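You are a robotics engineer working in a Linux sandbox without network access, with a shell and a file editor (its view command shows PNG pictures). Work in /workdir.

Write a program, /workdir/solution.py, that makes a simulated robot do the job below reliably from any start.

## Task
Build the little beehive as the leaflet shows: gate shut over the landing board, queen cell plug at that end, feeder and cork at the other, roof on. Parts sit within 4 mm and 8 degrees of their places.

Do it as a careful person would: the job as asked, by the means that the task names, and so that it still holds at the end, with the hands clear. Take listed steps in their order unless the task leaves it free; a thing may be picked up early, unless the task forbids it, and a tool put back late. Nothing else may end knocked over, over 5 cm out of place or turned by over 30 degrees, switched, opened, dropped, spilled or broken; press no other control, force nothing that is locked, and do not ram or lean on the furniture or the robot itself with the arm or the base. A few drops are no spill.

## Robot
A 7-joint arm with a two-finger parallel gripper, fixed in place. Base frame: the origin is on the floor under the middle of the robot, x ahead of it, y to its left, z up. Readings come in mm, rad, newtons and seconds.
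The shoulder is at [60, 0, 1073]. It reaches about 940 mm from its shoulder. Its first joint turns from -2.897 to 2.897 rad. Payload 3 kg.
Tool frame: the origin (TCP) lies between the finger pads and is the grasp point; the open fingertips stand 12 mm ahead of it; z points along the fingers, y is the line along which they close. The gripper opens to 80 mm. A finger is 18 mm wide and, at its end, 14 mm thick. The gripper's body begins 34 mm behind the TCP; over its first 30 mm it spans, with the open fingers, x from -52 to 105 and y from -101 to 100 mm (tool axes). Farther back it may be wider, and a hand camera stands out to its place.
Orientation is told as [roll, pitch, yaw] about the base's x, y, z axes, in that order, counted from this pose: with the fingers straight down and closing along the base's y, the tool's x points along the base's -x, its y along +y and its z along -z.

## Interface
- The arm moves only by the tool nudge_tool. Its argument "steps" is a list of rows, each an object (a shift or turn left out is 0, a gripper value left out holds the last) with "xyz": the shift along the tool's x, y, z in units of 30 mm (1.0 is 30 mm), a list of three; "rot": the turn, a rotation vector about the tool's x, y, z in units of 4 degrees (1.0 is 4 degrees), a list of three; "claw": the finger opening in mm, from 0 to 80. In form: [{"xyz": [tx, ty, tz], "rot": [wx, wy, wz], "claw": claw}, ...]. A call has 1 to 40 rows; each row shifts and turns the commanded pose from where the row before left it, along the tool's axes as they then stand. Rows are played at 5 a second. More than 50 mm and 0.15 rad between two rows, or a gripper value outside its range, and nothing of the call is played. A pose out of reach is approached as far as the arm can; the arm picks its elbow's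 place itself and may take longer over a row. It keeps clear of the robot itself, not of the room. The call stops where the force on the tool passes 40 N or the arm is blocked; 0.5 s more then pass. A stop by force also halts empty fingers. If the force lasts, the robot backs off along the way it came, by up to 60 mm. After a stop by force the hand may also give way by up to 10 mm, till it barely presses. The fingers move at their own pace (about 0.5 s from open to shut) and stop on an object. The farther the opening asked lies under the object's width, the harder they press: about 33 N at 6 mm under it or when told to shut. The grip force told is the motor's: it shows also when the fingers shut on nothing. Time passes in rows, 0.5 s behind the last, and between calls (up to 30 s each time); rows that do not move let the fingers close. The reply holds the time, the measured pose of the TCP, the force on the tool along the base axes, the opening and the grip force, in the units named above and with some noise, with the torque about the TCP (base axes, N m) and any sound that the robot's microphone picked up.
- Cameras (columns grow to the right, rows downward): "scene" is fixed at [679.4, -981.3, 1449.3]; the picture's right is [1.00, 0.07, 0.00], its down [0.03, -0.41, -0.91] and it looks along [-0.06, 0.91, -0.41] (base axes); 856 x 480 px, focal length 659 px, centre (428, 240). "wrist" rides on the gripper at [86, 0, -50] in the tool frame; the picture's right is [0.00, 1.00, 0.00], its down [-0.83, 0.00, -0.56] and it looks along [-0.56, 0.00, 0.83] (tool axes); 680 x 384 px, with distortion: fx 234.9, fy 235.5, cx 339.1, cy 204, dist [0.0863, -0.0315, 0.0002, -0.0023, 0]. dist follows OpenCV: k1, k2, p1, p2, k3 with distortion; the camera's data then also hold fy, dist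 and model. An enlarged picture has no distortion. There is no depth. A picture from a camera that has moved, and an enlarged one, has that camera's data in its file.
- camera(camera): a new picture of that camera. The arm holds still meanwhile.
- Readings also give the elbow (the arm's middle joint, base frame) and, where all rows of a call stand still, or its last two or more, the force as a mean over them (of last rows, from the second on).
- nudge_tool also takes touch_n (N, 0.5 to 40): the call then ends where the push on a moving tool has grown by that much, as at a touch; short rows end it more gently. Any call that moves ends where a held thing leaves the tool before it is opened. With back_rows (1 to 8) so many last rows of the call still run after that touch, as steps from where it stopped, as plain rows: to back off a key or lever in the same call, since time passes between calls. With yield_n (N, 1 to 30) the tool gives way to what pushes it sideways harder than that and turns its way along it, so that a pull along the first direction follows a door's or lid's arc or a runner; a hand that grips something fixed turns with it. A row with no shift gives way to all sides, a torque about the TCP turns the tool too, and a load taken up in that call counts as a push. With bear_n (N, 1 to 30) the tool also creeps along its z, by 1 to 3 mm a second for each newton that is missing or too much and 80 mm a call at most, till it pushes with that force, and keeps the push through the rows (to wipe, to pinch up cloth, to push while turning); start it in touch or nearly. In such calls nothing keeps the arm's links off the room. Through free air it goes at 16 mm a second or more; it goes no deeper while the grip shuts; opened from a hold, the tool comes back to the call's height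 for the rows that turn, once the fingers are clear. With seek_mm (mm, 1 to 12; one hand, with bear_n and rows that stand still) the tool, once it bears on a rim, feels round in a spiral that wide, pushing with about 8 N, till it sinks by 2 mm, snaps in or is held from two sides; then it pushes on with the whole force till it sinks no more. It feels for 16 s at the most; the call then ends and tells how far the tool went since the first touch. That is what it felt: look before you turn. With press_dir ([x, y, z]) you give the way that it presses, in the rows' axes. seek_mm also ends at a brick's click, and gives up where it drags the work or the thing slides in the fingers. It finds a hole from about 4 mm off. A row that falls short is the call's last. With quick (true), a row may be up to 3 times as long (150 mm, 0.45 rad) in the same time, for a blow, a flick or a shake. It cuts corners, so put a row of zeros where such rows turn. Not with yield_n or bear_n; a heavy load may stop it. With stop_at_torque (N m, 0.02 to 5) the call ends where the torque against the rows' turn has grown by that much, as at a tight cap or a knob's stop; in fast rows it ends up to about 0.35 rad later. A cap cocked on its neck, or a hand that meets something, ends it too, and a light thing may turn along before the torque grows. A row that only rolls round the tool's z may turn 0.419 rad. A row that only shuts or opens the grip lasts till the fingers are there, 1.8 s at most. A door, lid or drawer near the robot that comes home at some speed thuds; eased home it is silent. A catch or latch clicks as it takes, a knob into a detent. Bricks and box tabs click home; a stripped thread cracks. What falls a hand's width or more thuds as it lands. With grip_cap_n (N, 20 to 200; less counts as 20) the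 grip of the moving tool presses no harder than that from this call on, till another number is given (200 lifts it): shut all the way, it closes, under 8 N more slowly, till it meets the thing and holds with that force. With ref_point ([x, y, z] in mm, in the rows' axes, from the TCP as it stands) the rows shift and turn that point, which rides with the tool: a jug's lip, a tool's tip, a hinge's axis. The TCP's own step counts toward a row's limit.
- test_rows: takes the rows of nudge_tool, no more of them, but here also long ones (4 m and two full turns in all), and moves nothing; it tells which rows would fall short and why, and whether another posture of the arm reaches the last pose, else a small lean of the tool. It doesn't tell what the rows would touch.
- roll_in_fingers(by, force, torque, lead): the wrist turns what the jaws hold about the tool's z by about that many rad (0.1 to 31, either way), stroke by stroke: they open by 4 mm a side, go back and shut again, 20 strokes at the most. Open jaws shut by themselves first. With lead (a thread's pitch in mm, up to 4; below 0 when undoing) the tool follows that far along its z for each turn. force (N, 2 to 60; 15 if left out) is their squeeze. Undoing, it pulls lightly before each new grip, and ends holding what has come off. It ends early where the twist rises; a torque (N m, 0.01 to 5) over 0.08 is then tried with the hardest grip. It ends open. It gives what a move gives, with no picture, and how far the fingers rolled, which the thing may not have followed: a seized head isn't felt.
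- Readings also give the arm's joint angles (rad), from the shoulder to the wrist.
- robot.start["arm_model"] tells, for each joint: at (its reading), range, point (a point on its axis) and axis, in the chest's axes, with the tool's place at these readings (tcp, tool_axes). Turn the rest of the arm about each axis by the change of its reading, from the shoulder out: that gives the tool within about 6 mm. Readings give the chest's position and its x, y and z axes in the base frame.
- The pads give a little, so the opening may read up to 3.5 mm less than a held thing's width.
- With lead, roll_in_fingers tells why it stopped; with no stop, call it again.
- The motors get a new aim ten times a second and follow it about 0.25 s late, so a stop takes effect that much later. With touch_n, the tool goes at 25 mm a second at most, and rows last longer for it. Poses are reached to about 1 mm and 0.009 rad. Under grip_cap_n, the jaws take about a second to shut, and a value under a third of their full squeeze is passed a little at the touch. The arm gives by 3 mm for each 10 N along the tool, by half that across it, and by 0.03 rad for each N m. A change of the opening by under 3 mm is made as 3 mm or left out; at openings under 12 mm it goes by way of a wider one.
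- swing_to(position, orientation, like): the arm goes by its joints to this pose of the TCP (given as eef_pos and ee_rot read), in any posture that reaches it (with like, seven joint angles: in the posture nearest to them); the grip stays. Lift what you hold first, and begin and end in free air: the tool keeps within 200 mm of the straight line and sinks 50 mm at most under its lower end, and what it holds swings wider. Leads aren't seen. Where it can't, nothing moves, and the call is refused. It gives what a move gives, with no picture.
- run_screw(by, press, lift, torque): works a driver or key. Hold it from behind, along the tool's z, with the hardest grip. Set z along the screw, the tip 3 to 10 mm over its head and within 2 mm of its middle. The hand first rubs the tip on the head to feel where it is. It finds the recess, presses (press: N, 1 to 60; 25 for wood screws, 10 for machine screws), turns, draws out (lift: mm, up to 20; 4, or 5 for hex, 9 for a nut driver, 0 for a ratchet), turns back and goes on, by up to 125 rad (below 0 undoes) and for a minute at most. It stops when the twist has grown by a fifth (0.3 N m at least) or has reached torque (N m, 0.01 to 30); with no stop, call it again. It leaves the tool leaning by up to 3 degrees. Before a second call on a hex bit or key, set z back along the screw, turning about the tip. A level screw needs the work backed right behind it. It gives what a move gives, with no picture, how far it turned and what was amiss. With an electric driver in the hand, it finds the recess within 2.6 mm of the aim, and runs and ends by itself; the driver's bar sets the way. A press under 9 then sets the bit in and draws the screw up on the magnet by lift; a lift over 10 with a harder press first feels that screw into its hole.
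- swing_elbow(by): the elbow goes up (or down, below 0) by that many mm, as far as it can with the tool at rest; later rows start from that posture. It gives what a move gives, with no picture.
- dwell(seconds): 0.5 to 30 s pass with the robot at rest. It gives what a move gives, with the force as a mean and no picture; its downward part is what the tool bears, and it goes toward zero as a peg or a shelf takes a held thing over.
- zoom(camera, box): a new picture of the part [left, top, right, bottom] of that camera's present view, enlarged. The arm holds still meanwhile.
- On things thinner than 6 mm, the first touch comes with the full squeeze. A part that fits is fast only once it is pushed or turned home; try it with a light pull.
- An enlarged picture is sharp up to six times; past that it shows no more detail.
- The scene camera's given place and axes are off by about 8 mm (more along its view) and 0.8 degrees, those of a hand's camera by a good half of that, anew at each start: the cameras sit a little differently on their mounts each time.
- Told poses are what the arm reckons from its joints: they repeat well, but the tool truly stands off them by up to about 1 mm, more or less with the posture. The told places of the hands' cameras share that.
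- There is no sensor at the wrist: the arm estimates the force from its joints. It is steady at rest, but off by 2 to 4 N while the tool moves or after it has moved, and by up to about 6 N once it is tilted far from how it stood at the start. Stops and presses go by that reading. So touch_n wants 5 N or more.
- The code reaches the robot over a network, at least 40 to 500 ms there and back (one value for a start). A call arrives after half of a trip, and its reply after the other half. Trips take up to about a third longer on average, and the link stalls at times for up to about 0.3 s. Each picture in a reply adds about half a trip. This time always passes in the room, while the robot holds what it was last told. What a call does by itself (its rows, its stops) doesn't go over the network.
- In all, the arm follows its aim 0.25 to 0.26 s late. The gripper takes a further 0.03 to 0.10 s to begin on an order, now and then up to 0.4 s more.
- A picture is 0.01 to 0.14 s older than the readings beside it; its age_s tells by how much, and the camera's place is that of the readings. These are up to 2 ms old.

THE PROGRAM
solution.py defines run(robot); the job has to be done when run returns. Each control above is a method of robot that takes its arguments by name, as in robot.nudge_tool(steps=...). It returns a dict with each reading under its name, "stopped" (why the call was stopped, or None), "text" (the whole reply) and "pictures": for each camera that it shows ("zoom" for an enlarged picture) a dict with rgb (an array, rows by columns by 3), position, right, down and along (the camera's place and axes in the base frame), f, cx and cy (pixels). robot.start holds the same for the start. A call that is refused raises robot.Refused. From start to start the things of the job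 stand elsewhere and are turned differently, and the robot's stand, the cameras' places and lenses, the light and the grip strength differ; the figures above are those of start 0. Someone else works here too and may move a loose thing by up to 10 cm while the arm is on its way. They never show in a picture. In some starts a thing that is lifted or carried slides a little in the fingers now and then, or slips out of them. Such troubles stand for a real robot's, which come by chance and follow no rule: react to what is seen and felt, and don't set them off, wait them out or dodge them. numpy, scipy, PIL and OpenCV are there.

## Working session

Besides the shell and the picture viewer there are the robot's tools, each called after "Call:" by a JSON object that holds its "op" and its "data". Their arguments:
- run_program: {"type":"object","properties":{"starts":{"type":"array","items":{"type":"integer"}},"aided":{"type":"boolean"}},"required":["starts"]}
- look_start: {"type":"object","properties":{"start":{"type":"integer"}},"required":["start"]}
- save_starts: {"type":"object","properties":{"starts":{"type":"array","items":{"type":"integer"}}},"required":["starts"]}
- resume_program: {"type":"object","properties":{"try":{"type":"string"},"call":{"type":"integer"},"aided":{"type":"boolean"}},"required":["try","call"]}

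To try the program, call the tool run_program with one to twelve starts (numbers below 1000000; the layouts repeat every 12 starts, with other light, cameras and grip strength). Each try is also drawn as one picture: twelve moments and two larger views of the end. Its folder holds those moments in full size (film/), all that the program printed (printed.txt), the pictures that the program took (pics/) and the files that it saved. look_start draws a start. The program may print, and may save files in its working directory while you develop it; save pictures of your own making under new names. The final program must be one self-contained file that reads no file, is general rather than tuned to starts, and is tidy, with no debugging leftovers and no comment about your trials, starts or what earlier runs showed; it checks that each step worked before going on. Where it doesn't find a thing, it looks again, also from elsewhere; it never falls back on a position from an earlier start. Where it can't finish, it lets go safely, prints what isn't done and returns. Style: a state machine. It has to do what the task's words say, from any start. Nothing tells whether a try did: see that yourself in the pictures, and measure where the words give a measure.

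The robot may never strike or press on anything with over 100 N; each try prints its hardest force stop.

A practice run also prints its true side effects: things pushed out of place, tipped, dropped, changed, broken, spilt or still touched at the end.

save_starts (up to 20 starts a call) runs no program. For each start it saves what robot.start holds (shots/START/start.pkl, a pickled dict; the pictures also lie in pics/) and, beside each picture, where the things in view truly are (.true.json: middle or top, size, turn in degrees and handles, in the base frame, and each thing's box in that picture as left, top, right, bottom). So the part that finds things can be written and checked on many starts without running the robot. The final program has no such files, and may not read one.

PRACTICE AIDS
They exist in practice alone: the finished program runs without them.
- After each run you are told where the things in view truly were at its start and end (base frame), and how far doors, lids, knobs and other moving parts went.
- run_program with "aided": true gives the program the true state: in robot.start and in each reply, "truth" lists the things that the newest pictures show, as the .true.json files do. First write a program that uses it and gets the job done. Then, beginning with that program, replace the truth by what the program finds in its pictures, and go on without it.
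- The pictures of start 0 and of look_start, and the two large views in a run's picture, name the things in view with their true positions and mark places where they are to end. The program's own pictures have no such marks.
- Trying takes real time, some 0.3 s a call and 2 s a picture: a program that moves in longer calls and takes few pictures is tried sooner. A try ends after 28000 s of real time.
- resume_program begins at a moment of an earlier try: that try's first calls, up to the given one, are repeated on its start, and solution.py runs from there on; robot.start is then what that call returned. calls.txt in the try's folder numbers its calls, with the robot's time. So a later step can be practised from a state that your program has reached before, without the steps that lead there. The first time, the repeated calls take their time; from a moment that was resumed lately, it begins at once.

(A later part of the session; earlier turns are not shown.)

```bash
cd /workdir; ls; wc -l src/*.py dev/devtail.py; cat mk; cat dryall
```

```text
__pycache__
dev
dryall
inj
lg
lgs
mk
pics
runs
shots
solution.py
src
src_023
src_024
src_029
src_031
src_032
start0
   229 src/10_geometry.py
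   136 src/20_parts.py
   176 src/30_arm.py
   292 src/40_vision.py
   297 src/50_search.py
   384 src/60_scene.py
   478 src/70_plan.py
   537 src/80_build.py
    50 dev/devtail.py
  2579 total
#!/bin/sh
# ./mk "dict(steps=4,setbacks=1,ck='/workdir/runs/x/ck33.pkl')"
cd /workdir; (cat src/*.py dev/devtail.py; echo "DEV=${1:-dict()}") > solution.py; python3 -m py_compile solution.py && wc -l solution.py
#!/bin/sh
cd /workdir; export OMP_NUM_THREADS=1
(for n in 00 02 04 06 08 10; do python3 dev/dry.py dev/L2/ck10$n.pkl > /tmp/dry$n.txt 2>&1; done) &
for n in 01 03 05 07 09 11; do python3 dev/dry.py dev/L2/ck10$n.pkl > /tmp/dry$n.txt 2>&1; done; wait
for n in 00 01 02 03 04 05 06 07 08 09 10 11; do printf "$n:$(grep -c . /tmp/dry$n.txt) $(grep -E 'NO DRAG|MISSING|Error' /tmp/dry$n.txt) $(tail -1 /tmp/dry$n.txt | cut -c1-4) | "; done
```

```bash
cd /workdir; ./mk "dict()"; time ./dryall
```

```text
2580 solution.py
00:11  roof | 01:10  roof | 02:12  roof | 03:10  roof | 04:12  roof | 05:11  roof | 06:10  roof | 07:12  roof | 08:11  roof | 09:14  roof | 10:12  roof | 11:13  roof | 
real	4m4.200s
user	7m19.623s
sys	0m1.453s
```

```bash
cd /workdir; cat src/80_build.py
```

```text
# ---------------------------------------------------------------- the leaflet's steps


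@dataclasses.dataclass
class Step:
    """A part and its place: on the hive, between its side walls, or on an earlier step's part.

    Where the fingers have no room at that place, the part is let go a little aside.
    """
    name: str
    kind: str
    on: str
    place: np.ndarray
    berth: dict
    aside: np.ndarray = dataclasses.field(default_factory=shift)


WALL = dict(stops=(148, 132), tolerance=(0.55, 0.55))
HUNG = dict(stops=(110, 15), opening=3.4, room=-1.5, force=5)
LOOSE = dict(tolerance=(0.7, 0.7), opening=4.4, room=-0.5, force=5)
PEG = dict(stops=(50, 14), tolerance=(0.25, 0.25), force=8, seated=6.5)
STEPS = [
    Step("first side wall", "side", "hive", shift(66, 0, FLOOR_TOP) @ turn("z", 90), WALL),
    Step("second side wall", "side", "hive", shift(-66, 0, FLOOR_TOP) @ turn("z", 90), WALL),
    Step("entrance wall", "entrance", "hive", shift(0, -74, FLOOR_TOP), WALL),
    Step("blue wall", "blue", "hive", shift(0, 74, FLOOR_TOP), WALL),
    Step("gate", "gate", "entrance wall", shift(y=-8.65), dict(tolerance=(0.4, 1.2), drop=True, room=0.5, force=5, slant=-0.14),
         shift(0, -1.2, 85) @ turn("x", 3.7) @ shift(z=-85)),
    Step("first frame", "frame", "walls", shift(0, -45, 38), dict(LOOSE, stops=(100, 8)), shift(0, 14.5, 10)),
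    Step("second frame", "frame", "walls", shift(0, -15, 38), HUNG),
    Step("third frame", "frame", "walls", shift(0, 15, 38), HUNG),
    Step("feeder", "feeder", "walls", shift(0, 45, 38), dict(LOOSE, stops=(95, 8), drop=True, slant=0.08), shift(0, -11, 17.5)),
    Step("first cover", "cover", "walls", shift(0, -29.9, 116), dict(LOOSE, stops=(55, 8), drop=True), shift(0, 17, 4.5)),
    Step("second cover", "cover", "walls", shift(0, 29.3, 116), dict(LOOSE, stops=(40, 8), drop=True),
         shift(0, 0.6, 23) @ turn("x", 14)),
    Step("queen cell plug", "plug", "first cover", shift(z=16), PEG),
    Step("cork", "cork", "second cover", shift(z=16), PEG),
    Step("roof", "roof", "hive", shift(z=131), dict(stops=(45,), tolerance=(0.8, 0.8))),
]

# How parts are apt to come to rest short of their places.
HITCHES = {
    "gate": [shift(z=height) for height in (10, 20, 30, 40)],
    "first frame": [shift(0, 14.5, 10)],
    "feeder": [shift(0, -11, 10)],
    "first cover": [shift(y=17)],
    "second cover": [shift(0, y + 28 * side, 8) @ turn("x", -18 * side) @ shift(0, -28 * side, -8) for y, side in ((-4, 1), (3, -1))],
    "queen cell plug": [shift(z=height) for height in (4, 9)],
    "cork": [shift(z=height) for height in (4, 9)],
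}

IN_HAND = spread(1.0, 0.35, 1.0, 0.35, 1.2, 0.35)
SLID_IN_HAND = spread(6, 0.4, 6, 0.4, 8, 0.4)
SEARCH_PATTERN = [(0, 0), (0.7, 0), (-0.7, 0), (0, 0.7), (0, -0.7), (1.3, 0), (-1.3, 0), (0, 1.3), (0, -1.3)]
MOST_SETBACKS, MOST_MOVES = 8, 18


def misplacement(body, pose, goal):
    """How far the body's middle is from where the goal has it, and by how many degrees it is turned."""
    offset = apply(inv(goal) @ pose, body.shape.middle) - body.shape.middle
    if SYMMETRY.get(body.kind) is ALL_ROUND:
        return offset, angle_between(pose[:3, 2], goal[:3, 2])
    return offset, min(apart(pose, goal @ turn("z", yaw))[1] for yaw in SYMMETRY.get(body.kind, (0, 180)))


class Builder:
    """The state machine.  Each state is a method that returns the next one."""

    def __init__(self, robot):
        self.scene = Scene(robot)
        self.arm, self.planner = self.scene.arm, Planner(self.scene)
        self.built = {}
        self.step = self.part = self.hold = self.grip = self.home = self.berth = self.once_released = None
        self.pull = self.shunt = None
        self.hand_views, self.trouble = [], ""
        self.setbacks = self.moves = 0

    def run(self, state=None):
        state = state or self.survey
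        while state:
            try:
                log("STATE", state.__name__, self.step and self.step.name)
                state = state()
            except (Setback, self.arm.robot.Refused, ValueError, cv2.error) as trouble:
                log("SETBACK", type(trouble).__name__ * (type(trouble) is not Setback), trouble)
                self.setbacks += 1
                self.trouble = str(trouble)
                state = self.recover if self.setbacks <= MOST_SETBACKS + 3 else self.give_up

    # -- where things belong

    @property
    def hive(self):
        return self.scene.one("hive")

    def seat(self, step):
        """The body that the step's part goes onto, and the part's pose in that body's frame."""
        if step.on == "walls":
            first, second = (apply(inv(self.hive.pose) @ self.built[name].pose, 95 * UP)
                             for name in ("first side wall", "second side wall"))
            return self.hive, shift(*(first + second)[:2] / 2) @ turn("z", heading(first - second)) @ step.place
        return self.built.get(step.on, self.hive), step.place

    def berths(self):
        """Where the part may be let go.  The gate's foot is led along its wall into the rails, where it slides home."""
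        step, part = self.step, self.part
        anchor, place = self.seat(step)
        upright = (part.pose[2, 2] > 0.9) if not part.held else (abs(part.pose[2, 2]) > 0.93)
        if part.kind == "gate":
            place = inv(self.hive.pose) @ anchor.pose @ place @ step.aside
            return [Berth(self.hive, raised(place, height), (135 - height, 61 - height), price=height, **step.berth)
                    for height in (45, 46.3, 47.5)]
        if part.kind in PEGS and not upright:
            return Berth(anchor, raised(place, 4.5), (45, 24), (0.35, 0.35), drop=True, opening=6, room=1).turns(range(0, 360, 15))
        return Berth(anchor, place @ step.aside, **step.berth).turns(SYMMETRY.get(part.kind, (0, 180)))

    # -- states

    def survey(self):
        self.scene.survey()
        return self.choose

    def choose(self):
        """Takes the leaflet's next step and the nearest loose part for it."""
        checkpoint(self)
        self.step = next((step for step in STEPS if step.name not in self.built), None)
        self.part, self.setbacks, self.moves = None, 0, 0
        self.planner.mishaps.clear()
        return self.locate if self.step else self.finish

    def locate(self):
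        """Makes sure that a part for the step is known; one that may lie in many ways gets a close look."""
        scene, kind = self.scene, self.step.kind
        if self.part is None:
            loose = [body for body in scene.every(kind) if body not in self.built.values()]
            if not loose:
                scene.take_stock(scene.sweep(turned=-6 if self.setbacks % 2 else 4))
                raise Setback(f"the {self.step.name} was not in sight")
            self.part = min(loose, key=self.effort)
        if kind in ("gate", *PEGS):
            self.sight(self.part, scene.views_of(self.part, None, 200, 35))
        if kind in PEGS and self.part.pose[2, 2] < -0.9:
            self.part.pose = min((self.part.pose @ turn("z", yaw) for yaw in ALL_ROUND),
                                 key=lambda pose: min(self.planner.pick_cost(self.part, pose, hold) for hold in HOLDS[kind]))
        return self.plan

    def effort(self, body):
        """Orders loose parts of one kind: first those that can be gripped, then the upright, then the nearer."""
        blocked = all(self.planner.pick_cost(body, body.pose, hold) == np.inf for hold in HOLDS[body.kind])
        return blocked, body.pose[2, 2] < 0.9, np.linalg.norm(body.middle - self.arm.shoulder)

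    def plan(self):
        """Chooses the part's next move: a usual grip if there is one, else a drag, a rescue or a shift of the hive."""
        planner, part, berths = self.planner, self.part, self.berths()
        self.count_move()
        route = planner.route(part, berths)
        if route:
            self.once_released = self.check if route[1].anchor else self.locate
        else:
            self.shunt = None if planner.servable(part, berths) else planner.haul(lambda: planner.servable(part, berths))
            if self.shunt:
                return self.haul
            self.pull = planner.pull(part, berths)
            if part.kind in PEGS or not (self.pull or part.kind in WALLS):
                route, self.once_released = planner.rescue(part), self.recover
                log("  RESCUE", route and route[0].width)
        if route:
            self.hold, self.berth = route
            log("  route hold", six(self.hold.approach), "tool polar", self.arm.polar(self.part.pose @ self.hold.approach),
                "berth", self.berth.anchor and self.berth.anchor.kind, self.arm.polar(self.berth.pose @ self.hold.pose))
            return self.grasp
        if self.pull:
            return self.drag
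        if part not in self.hive.riders and not planner.picks(part, HOLDS[part.kind]):
            self.shunt = planner.haul(lambda: bool(planner.picks(part, HOLDS[part.kind])))
        if not self.shunt:
            raise Setback(f"there is no grip on the {self.step.name}")
        return self.haul

    def count_move(self):
        self.moves += 1
        if self.moves > MOST_MOVES:
            raise Setback(f"the {self.step.name} does not get to its place")

    def sight(self, body, views, distance=3, angle=3):
        """Fits a resting body to new pictures, as it rested before or as it may have tilted."""
        before, lean = body.pose, LEANS.get(body.kind, 0.1)
        if body.kind not in RACKED:
            body.put(self.scene.rested(body))
        fit_either(body, views, self.scene.bodies, spread(distance, distance, 0.4, *[min(lean, 0.7)] * 2, angle),
                   spread(distance, distance, 2.5, *[max(lean, 2)] * 2, angle), 0.18)
        merit = merit_of(body, views, self.scene.bodies)
        log("  sight", body.kind, round(merit, 2), six(inv(before) @ body.pose))
        overlay(views[-1], self.scene.bodies, "sight_" + body.kind)
        if merit < (FOUND - 0.12 if body.kind in PEGS and len(views) == 1 else FOUND):
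            body.put(before)
            body.lost = True
            raise Setback(f"the {body.kind} is not where it was")
        sunk = self.scene.table - apply(body.pose, body.shape.points)[:, 2].min()
        if body.kind in PEGS and body.pose[2, 2] > 0.98:
            sunk = self.scene.rested(body)[2, 3] - body.pose[2, 3]
        body.put(raised(body.pose, max(0, sunk)))

    def grasp(self):
        """Looks at the part once more from just above it, grips it and lifts it."""
        scene, arm, part, hold = self.scene, self.arm, self.part, self.hold
        arm.fingers(hold.opening)
        scene.travel(standoff(part.pose @ hold.approach))
        for _ in range(3):
            before = part.pose
            self.sight(part, [scene.shoot(part)])
            if max(apart(before, part.pose)) < 3:
                break
            if self.planner.pick_cost(part, part.pose, hold) == np.inf:
                return self.plan
            arm.go(standoff(part.pose @ hold.approach), rest=1)
        tool = part.pose @ hold.approach
        arm.go(standoff(tool, 28))
        if not arm.feel(tool, 8, 25):
            arm.move(standoff(tool))
            self.planner.mishaps[hold] += 1
            raise Setback(f"the fingers met something at the {self.step.name}")
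        arm.fingers(0)
        log("  gap", arm.gap)
        if not -4.5 < arm.gap - hold.width < 2.5:
            arm.fingers(hold.opening)
            arm.move(standoff(tool))
            self.planner.mishaps[hold] += 1
            raise Setback(f"the fingers missed the {self.step.name}")
        if part in self.hive.riders:
            self.hive.riders.remove(part)
        else:
            self.home = Berth(None, part.pose, (35,), (0.7, 0.7), opening=hold.opening - hold.width, room=1, force=5)
        self.grip = part.pose = inv(hold.pose)
        self.hand_views = []
        part.held = True
        aside = self.planner.way_out(tool)
        if aside.any():
            log("  way out", aside)
            arm.feel(shift(*aside + 2 * UP) @ tool, 8)
        arm.go(raised(arm.aim, 35), speed=60, rest=1)
        self.still_held()
        merit = self.sight_in_hand(scene.shoot(part, margin=30))
        log("  lifted %.2f" % merit, six(part.pose @ hold.pose))
        part.pose, self.hand_views = self.grip, []
        return self.carry

    def still_held(self):
        if self.arm.gap < max(self.hold.width - 6, 1.5):
            self.part.pose, self.part.held = self.arm.pose @ self.part.pose, False
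            raise Setback(f"the {self.step.name} slipped out of the fingers")

    def tool_for(self, height, offset=(0, 0)):
        return self.berth.over(height) @ shift(*offset) @ inv(self.part.pose)

    def carry(self):
        """Takes the part over its berth; it comes down to the hive only if that is still in its place."""
        scene, tool = self.scene, self.tool_for(self.berth.stops[0])
        self.still_held()
        if self.berth.anchor and self.part.kind != "roof":
            scene.travel(self.arm.within_reach(scene.lifted(tool, CRUISE - 6), 4))
            self.still_held()
            scene.confirm(self.hive, [scene.shoot(self.hive)])
        scene.travel(self.tool_for(self.berth.stops[0]))
        return self.insert

    def sight_in_hand(self, view):
        """Fits the held part to the picture, as it was gripped or as it may have slid since."""
        part, bodies = self.part, self.scene.bodies
        part.pose = self.grip
        if fit_either(part, [view], bodies, IN_HAND, SLID_IN_HAND):
            log("  SLID")
            self.grip, self.hand_views = part.pose, []
        if part.kind not in PEGS and edge_share(part, [view], bodies) < 0.42:
            self.find_swung(view)
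        self.hand_views = self.hand_views[:2] + [view]
        settle({part: IN_HAND}, self.hand_views, bodies)
        return edge_share(part, [view], bodies)

    def find_swung(self, view):
        """Finds a held part that has swung far round between the fingers; it is a setback if its berth no longer suits."""
        part, hold, found = self.part, self.hold, [(FOUND, self.part.pose)]
        for angle, depth in itertools.product(range(-90, 91, 10), (0, 10, 20)):
            part.pose = turn("y", angle) @ shift(z=depth) @ inv(hold.pose)
            share = fit(part, [view], self.scene.bodies, SLID_IN_HAND)
            if part.shape.distance(apply(inv(part.pose), [(x, 0, FINGERTIP - 2) for x in (-7, 7)] + [(0, 0, 0)])).min() < hold.width / 2:
                found.append((share, part.pose))
        self.grip = part.pose = max(found, key=lambda pair: pair[0])[1]
        self.hand_views = []
        log("  SWUNG", round(max(share for share, _ in found), 2), six(part.pose @ hold.pose))
        if len(found) > 1 and self.planner.place_cost(part, self.berth, Hold(inv(part.pose), hold.width, hold.width)) == np.inf:
            raise Setback(f"the {self.step.name} has swung round in the fingers")

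    def line_up(self, height, offset):
        """Brings the held part over its berth, by pictures that show both."""
        scene, part, berth = self.scene, self.part, self.berth
        for share in (1, 0.8, 0.6, 0.6, 0.6):
            goal = blend(self.arm.aim, self.tool_for(height, offset), share)
            guard = dict(touch_n=15) if goal[2, 3] < self.arm.aim[2, 3] - 10 else {}
            self.arm.go(goal, speed=25 if guard else 90, rest=1, **guard)
            self.still_held()
            mouth = Body(part.kind, raised(berth.pose, berth.stops[-1] - 10))
            view = scene.shoot(part, mouth, margin=30)
            last = height == berth.stops[-1]
            merit = 0 if last and berth.anchor and part.kind == "gate" else self.sight_in_hand(view)
            moved, seen = np.zeros(6), 0
            if berth.anchor and part.kind != "roof" and view.pose[2, 3] > berth.pose[2, 3] + 15:
                start = berth.anchor.pose
                seen = fit(berth.anchor, [view], scene.bodies, on_table(1.5, 0.7))
                moved = six(inv(start) @ berth.anchor.pose)
            error = inv(self.tool_for(height, offset) @ part.pose) @ view.tool @ part.pose
            points = part.shape.points[part.shape.points[:, 2] < part.shape.low[2] + 5] if berth.anchor else part.shape.points
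            miss = abs(apply(error, points) - points)[:, :2].max(0)
            log("  line", round(height), "miss", miss, six(error), "merit %.2f" % merit, "grip", six(part.pose @ self.hold.pose), "anchor %.2f" % seen, moved[[0, 1, 5]])
            overlay(view, scene.bodies, "line_" + part.kind)
            if (miss < np.minimum(np.multiply(berth.tolerance, 1 if last else 4), 2)).all():
                return

    def insert(self):
        """Lines the part up and feels its way down; where it catches, tries again a little to the side."""
        arm, berth = self.arm, self.berth
        for height in berth.stops[:-1]:
            self.line_up(height, (0, 0))
        for offset in SEARCH_PATTERN if berth.anchor else berth.search:
            self.line_up(berth.stops[-1], offset)
            start = arm.aim
            end = raised(start, self.tool_for(0 if berth.drop else -3)[2, 3] - start[2, 3])
            for force in (berth.force, berth.force + 5):
                arm.feel(end, force, 25)
                self.still_held()
                height = arm.pose[2, 3] - self.tool_for(0)[2, 3]
                log("  down", offset, "height %.1f" % height, arm.force)
                if height < berth.seated:
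                    return self.release
                if height > berth.stops[-1] - 8:
                    break
            arm.go(start, speed=60)
        if berth.anchor:
            self.planner.mishaps[self.hold] += 1
        else:
            self.planner.uneven.append(berth.pose)
        raise Setback(f"the {self.step.name} does not go in")

    def release(self):
        arm, part, berth = self.arm, self.part, self.berth
        arm.fingers(self.hold.width + berth.opening)
        part.pose, part.held = berth.pose, False
        if berth.anchor:
            self.hive.riders.append(part)
        arm.go(raised(arm.aim, 25), speed=50)
        arm.go(self.arm.within_reach(raised(arm.aim, 45), 4), rest=1)
        return self.once_released

    def measure(self):
        """Looks at the part on the hive from two sides; tells how far it is from its place."""
        scene, part = self.scene, self.part
        released = inv(self.hive.pose) @ part.pose
        anchor, place = self.seat(self.step)
        part.pose = anchor.pose @ place
        small = part.shape.radius < 40
        views = scene.views_of(part, None, 200 if small else 240, 75 if small else 55, 8)
        scene.confirm(self.hive, views)
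        anchor, place = self.seat(self.step)
        goal, results = anchor.pose @ place, []
        for guess in (goal, self.hive.pose @ released, *(goal @ hitch for hitch in HITCHES.get(self.step.name, ()))):
            for doubt, handicap in ((spread(1.5, 1.5, 1.5, 0.3, 0.3, 1), 0), (spread(2, 2, 3, 3, 3, 2), 0.07)):
                part.pose = guess
                fit(part, views, scene.bodies, doubt)
                overlap = -1.5 - separation(part.shape, part.pose, self.hive.shape, self.hive.pose, -1.5)
                results.append((merit_of(part, views, scene.bodies) + 0.03 * (guess is goal) - handicap - 0.15 * overlap, part.pose))
        merit, part.pose = max(results, key=lambda result: result[0])
        offset, angle = misplacement(part, part.pose, goal)
        log("  measure", np.round([m for m, _ in results], 2), offset, round(angle, 1))
        for k, view in enumerate(views):
            overlay(view, scene.bodies, "check%d_%s" % (k, part.kind))
        if merit < 0.5:
            self.hive.riders.remove(part)
            raise Setback(f"the {self.step.name} is not at its place")
        return offset, angle

    def check(self):
        """Accepts the step, or chooses how to set the part right."""
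        offset, angle = self.measure()
        leeway = 1.25 if self.moves > 2 else 1
        if np.linalg.norm([*offset[:2], max(offset[2], 0)]) < 2.9 * leeway and angle < 5 * leeway:
            self.built[self.step.name] = self.part
            return self.choose
        self.count_move()
        if self.step.on == "walls" and np.linalg.norm(offset) < 30:
            return self.centre if abs(offset[0]) > max(2, *abs(offset[1:])) and self.part.kind != "cover" else self.shove
        if np.linalg.norm(offset[:2]) < 4 and angle < 8 and self.part.kind in ("gate", *PEGS):
            return self.press
        return self.locate

    def push(self, goal, start, end, tips, opening):
        """Lowers the fingertips to the height at the start and pushes on to the end, both in the goal's frame."""
        scene, arm = self.scene, self.arm
        spots = start, end, end + 4 * unit(start - end)
        tools = [[goal @ shift(*spot, tips + FINGERTIP) @ turn("z", yaw) @ DOWN for spot in spots] for yaw in ACROSS]
        start, end, back = min(tools, key=lambda poses: self.planner.strain(poses[0]))
        arm.fingers(opening)
        scene.travel(raised(start, 50))
        if scene.confirm(self.hive, [scene.shoot(self.hive)]):
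            return self.check
        arm.go(raised(start, 22))
        if arm.feel(start, 6, 25):
            arm.feel(end, 10, 12)
            log("  shoved", arm.force, six(inv(end) @ arm.pose))
            arm.move(back, speed=30)
        arm.go(raised(arm.aim, 60))
        return self.check

    def shove(self):
        """Pushes a part along the side walls, with the sides of the open fingers, until it is home."""
        part, (anchor, place) = self.part, self.seat(self.step)
        relative = inv(anchor.pose @ place) @ part.pose
        points, way = apply(relative, part.shape.cloud), -np.sign(apply(relative, part.shape.middle)[1])
        tips = (135.5 if self.step.name == "second cover" else 126) - place[2, 3]
        points = points[(points[:, 2] > tips) & (abs(points[:, 0]) < 45)]
        if not len(points):
            return self.locate
        start, end = (points[:, 1] * way).min() - 13, (part.shape.points[:, 1] * way).min() - 8.3
        return self.push(anchor.pose @ place, np.array([0, way * start]), np.array([0, way * end]), tips, 44)

    def centre(self):
        """Pushes a hanging part, by the ear that sticks out of the side wall, to the hive's middle."""
        anchor, place = self.seat(self.step)
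        offset = apply(inv(anchor.pose @ place) @ self.part.pose, self.part.shape.middle)[0]
        end = np.array([np.sign(offset) * 86.0, 0])
        return self.push(anchor.pose @ place, end + (offset + 4 * np.sign(offset), 0), end, 76, 0)

    def press(self):
        """Presses a part home with the shut fingers."""
        scene, arm, part = self.scene, self.arm, self.part
        anchor, place = self.seat(self.step)
        point, end = (apply(pose, [0, -11 if part.kind == "gate" else 0, part.shape.high[2]]) for pose in (part.pose, anchor.pose @ place))
        yaws = ACROSS if part.kind == "gate" else ALL_ROUND
        tools = [shift(*point + FINGERTIP * UP) @ turn("z", heading(self.hive.pose[:3, 0]) + yaw) @ DOWN for yaw in yaws]
        tool = min(tools, key=lambda pose: self.planner.strain(pose) - scene.room_for(hand_shape(0), raised(pose, -8), [part]) / 5)
        arm.fingers(0)
        scene.travel(raised(tool, 45))
        arm.go(raised(tool, 6))
        arm.feel(raised(tool, end[2] - point[2] - 12), 10 if part.kind == "gate" else min(15 + 8 * self.moves, 39), 15)
        log("  pressed", arm.force, six(inv(tool) @ arm.pose))
        arm.go(raised(tool, 60))
        return self.check

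    def drag(self):
        """Draws the part, if it is out of reach or hemmed in, or else a neighbour over the table by its top."""
        scene, arm, (part, tool, stroke) = self.scene, self.arm, self.pull
        log("  drag", part.kind, arm.polar(tool), stroke)
        arm.fingers(0)
        scene.travel(standoff(tool, 40))
        before = part.pose
        self.sight(part, [scene.shoot(part)])
        if max(apart(before, part.pose)) > 8:
            return self.plan
        arm.go(raised(tool, 8))
        arm.move(raised(tool, -10), speed=4, touch_n=6)
        arm.move(raised(arm.aim, -1.5), speed=2.5)
        down, touched = (inv(arm.aim)[:3, :3] @ -UP).tolist(), arm.pose
        arm.follow([arm.aim] * 4 + divide(arm.aim, [shift(*stroke) @ arm.aim], 6), bear_n=7 if part.kind in PEGS else 10, press_dir=down)
        arm.aim, stroke = arm.pose, (arm.pose - touched)[:3, 3] * (1, 1, 0)
        arm.move(raised(arm.aim, 20))
        arm.move(standoff(arm.aim, 50))
        start = part.pose
        part.pose = shift(*stroke * (0.5 if part.kind in PEGS else 0.85)) @ part.pose
        self.sight(part, scene.views_of(part, (0,), 240, 40), 10, 5)
        log("  dragged", (part.pose - start)[:3, 3], six(inv(start) @ part.pose)[3:])
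        return self.plan

    def haul(self):
        """Slides the hive, if it is out of reach or in the way, over the table by one of its posts."""
        scene, arm, hive, (hold, stroke) = self.scene, self.arm, self.hive, self.shunt
        log("  haul", six(hold.pose), stroke)
        arm.fingers(hold.opening)
        scene.travel(standoff(hive.pose @ hold.pose))
        if scene.confirm(hive, [scene.shoot(hive)]):
            return self.plan
        tool = hive.pose @ hold.pose
        arm.go(standoff(tool, 28))
        if arm.feel(tool, 8, 25):
            arm.fingers(0)
            arm.move(shift(*stroke + UP) @ tool, speed=15, touch_n=25)
            log("  hauled", arm.gap, arm.force, (arm.pose - tool)[:3, 3])
            arm.fingers(hold.opening)
            hive.put(shift(*(arm.pose - tool)[:2, 3]) @ hive.pose)
        arm.go(raised(arm.aim, 70), speed=60)
        scene.confirm(hive, scene.views_of(hive, (-40, 40), 280))
        return self.locate

    def recover(self):
        """Sets a held part down, gets the hand clear and finds the hive and the part anew."""
        scene, arm, part = self.scene, self.arm, self.part
        if scene.load:
            self.still_held()
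            arm.move(arm.within_reach(scene.lifted(arm.aim, CRUISE), 4), speed=60)
            self.berth, self.once_released = self.planner.refuge(part, self.hold.width, self.home), self.recover
            if not self.berth:
                raise Setback(f"there is no place to set the {self.step.name} down")
            return self.carry
        arm.move(arm.within_reach(scene.lifted(arm.aim, CRUISE), 4), speed=100)
        if self.setbacks > MOST_SETBACKS:
            return self.give_up
        if abs(arm.joints[2]) > 1:
            arm.move(scene.lifted(arm.aim, CRUISE + 170))
            arm.untwine()
        if not self.step:
            return self.survey
        if fit(self.hive, scene.views_of(self.hive, (0,), 300), scene.bodies, on_table(3, 1.5)) < STILL_THERE:
            scene.refind(self.hive)
        if part in self.hive.riders:
            return self.check
        for body in [body for body in scene.bodies if body.lost] or [part] * bool(part):
            scene.refind(body)
            log("  refound", body.kind, body.middle.round(), "up", body.pose[2, :3])
        self.part = None
        return self.locate

    def finish(self):
        self.arm.move(self.arm.within_reach(self.scene.lifted(self.arm.aim, CRUISE + 80)))
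        print("The hive is built.")

    def give_up(self):
        """Lets go of a held part where it first touches below, and tells what is not done."""
        scene, arm = self.scene, self.arm
        with contextlib.suppress(arm.robot.Refused):
            if scene.load:
                arm.feel(raised(arm.aim, -scene.lowest(arm.aim) - 3), 5, 25)
                arm.fingers(self.hold.width + 8)
            arm.move(raised(arm.aim, 100), speed=60)
        print("Not done:", ", ".join(step.name for step in STEPS if step.name not in self.built), "-", self.trouble)


def run(robot):
    Builder(robot).run()
```

```bash
cd /workdir; cat dev/devtail.py
```

```text
# ---- dev instrumentation
import pickle as _pk, time as _time, os as _os
from PIL import Image as _Im
_LOG=open('log.txt','w');_T0=_time.time();_N=[0]
np.set_printoptions(precision=2,suppress=True,linewidth=200)
def log(*a):
    print('[%d %ds]'%(_N[0],_time.time()-_T0),*a,file=_LOG,flush=True)
class _Spy:
    def __init__(s,r): s.r=r;s.start=r.start;s.Refused=r.Refused;s.truth=r.start.get('truth')
    def __getattr__(s,n):
        f=getattr(s.r,n)
        def g(**k):
            _N[0]+=1;rep=f(**k)
            if rep.get('truth'): s.truth=rep['truth']
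            if rep.get('stopped'): log('  stop:',rep['stopped'],np.round(rep['ft_force'],1))
            if n=='nudge_tool' and ('short' in rep['text'] or DEV.get('verbose')): log('  text:',rep['text'][:300].replace(chr(10),' | '))
            return rep
        return g
def six(T):
    u=untwist(T);return np.r_[u[:3],np.degrees(u[3:])]
def overlay(view,bodies,name,k=2):
    im=cv2.resize(np.clip(view.image,0,255).astype('u1'),None,fx=k,fy=k,interpolation=cv2.INTER_CUBIC)
    for b in bodies:
        if b.kind in('rack',): continue
        for u in Outline(b,view,bodies).spots(): cv2.circle(im,(int((u[0]+.5)*k),int((u[1]+.5)*k)),1,(255,0,255) if b.held else (0,255,255),-1)
    _Im.fromarray(im).save('v%03d_%s.jpg'%(_N[0],name),quality=88)
def checkpoint(b):
    sc=b.scene;c=sc.camera;ix=sc.bodies.index
    _pk.dump(dict(bodies=[(x.kind,x.pose,[ix(r) for r in x.riders]) for x in sc.bodies],built={k:ix(v) for k,v in b.built.items()},table=sc.table,bearing=sc.bearing,outposts=sc.outposts,ground=sc.ground,
        error=c.error,seat=c.seat,tone=c.table_tone,lens={k:(v if k!='rgb' else np.zeros(v.shape,'u1')) for k,v in c.lens.items()},shoulder=b.arm.shoulder),open('ck%d.pkl'%(_N[0]+_BASE[0]),'wb'))
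    log('CHECKPOINT',_N[0]+_BASE[0],len(b.built),'table %.1f'%sc.table)
_BASE=[0]
def restore(robot,path):
    d=_pk.load(open(path,'rb'));_BASE[0]=int(path.split('ck')[-1][:-4])
    rep=robot.dwell(seconds=.5);st=dict(robot.start);st.update(rep)
    st['pictures']=dict(wrist=d['lens'],scene=dict(position=[0,0,2000.],along=[.1,0,-1.]));st['arm_model']=dict(point=[d['shoulder']-st['chest position']]);robot.start=st
    b=Builder(robot);sc=b.scene;c=sc.camera
    sc.bodies=[Body(k if k!='rack' else 'cork',p if k!='rack' else shift(z=-999)) for k,p,_ in d['bodies']]
    for x,(_,_,r) in zip(sc.bodies,d['bodies']): x.riders=[sc.bodies[i] for i in r]
    b.built={k:sc.bodies[i] for k,i in d['built'].items()};sc.table=d['table'];sc.bearing=d['bearing'];sc.outposts=d['outposts'];sc.ground=d.get('ground',cv2.convexHull(np.float32(sc.outposts)))
    sc.bodies=[x for x in sc.bodies if x.pose[2,3]>0]
    c.error,c.seat,c.table_tone=d['error'],d['seat'],d['tone'];c.seats=[0]*20
    return b
def run(robot):
    robot=_Spy(robot)
    global MOST_SETBACKS
    MOST_SETBACKS=DEV.get('setbacks',MOST_SETBACKS)
    if DEV.get('steps'): del STEPS[DEV['steps']:]
    if DEV.get('ck'): b=restore(robot,DEV['ck']);b.run(b.choose)
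    else: Builder(robot).run()
```

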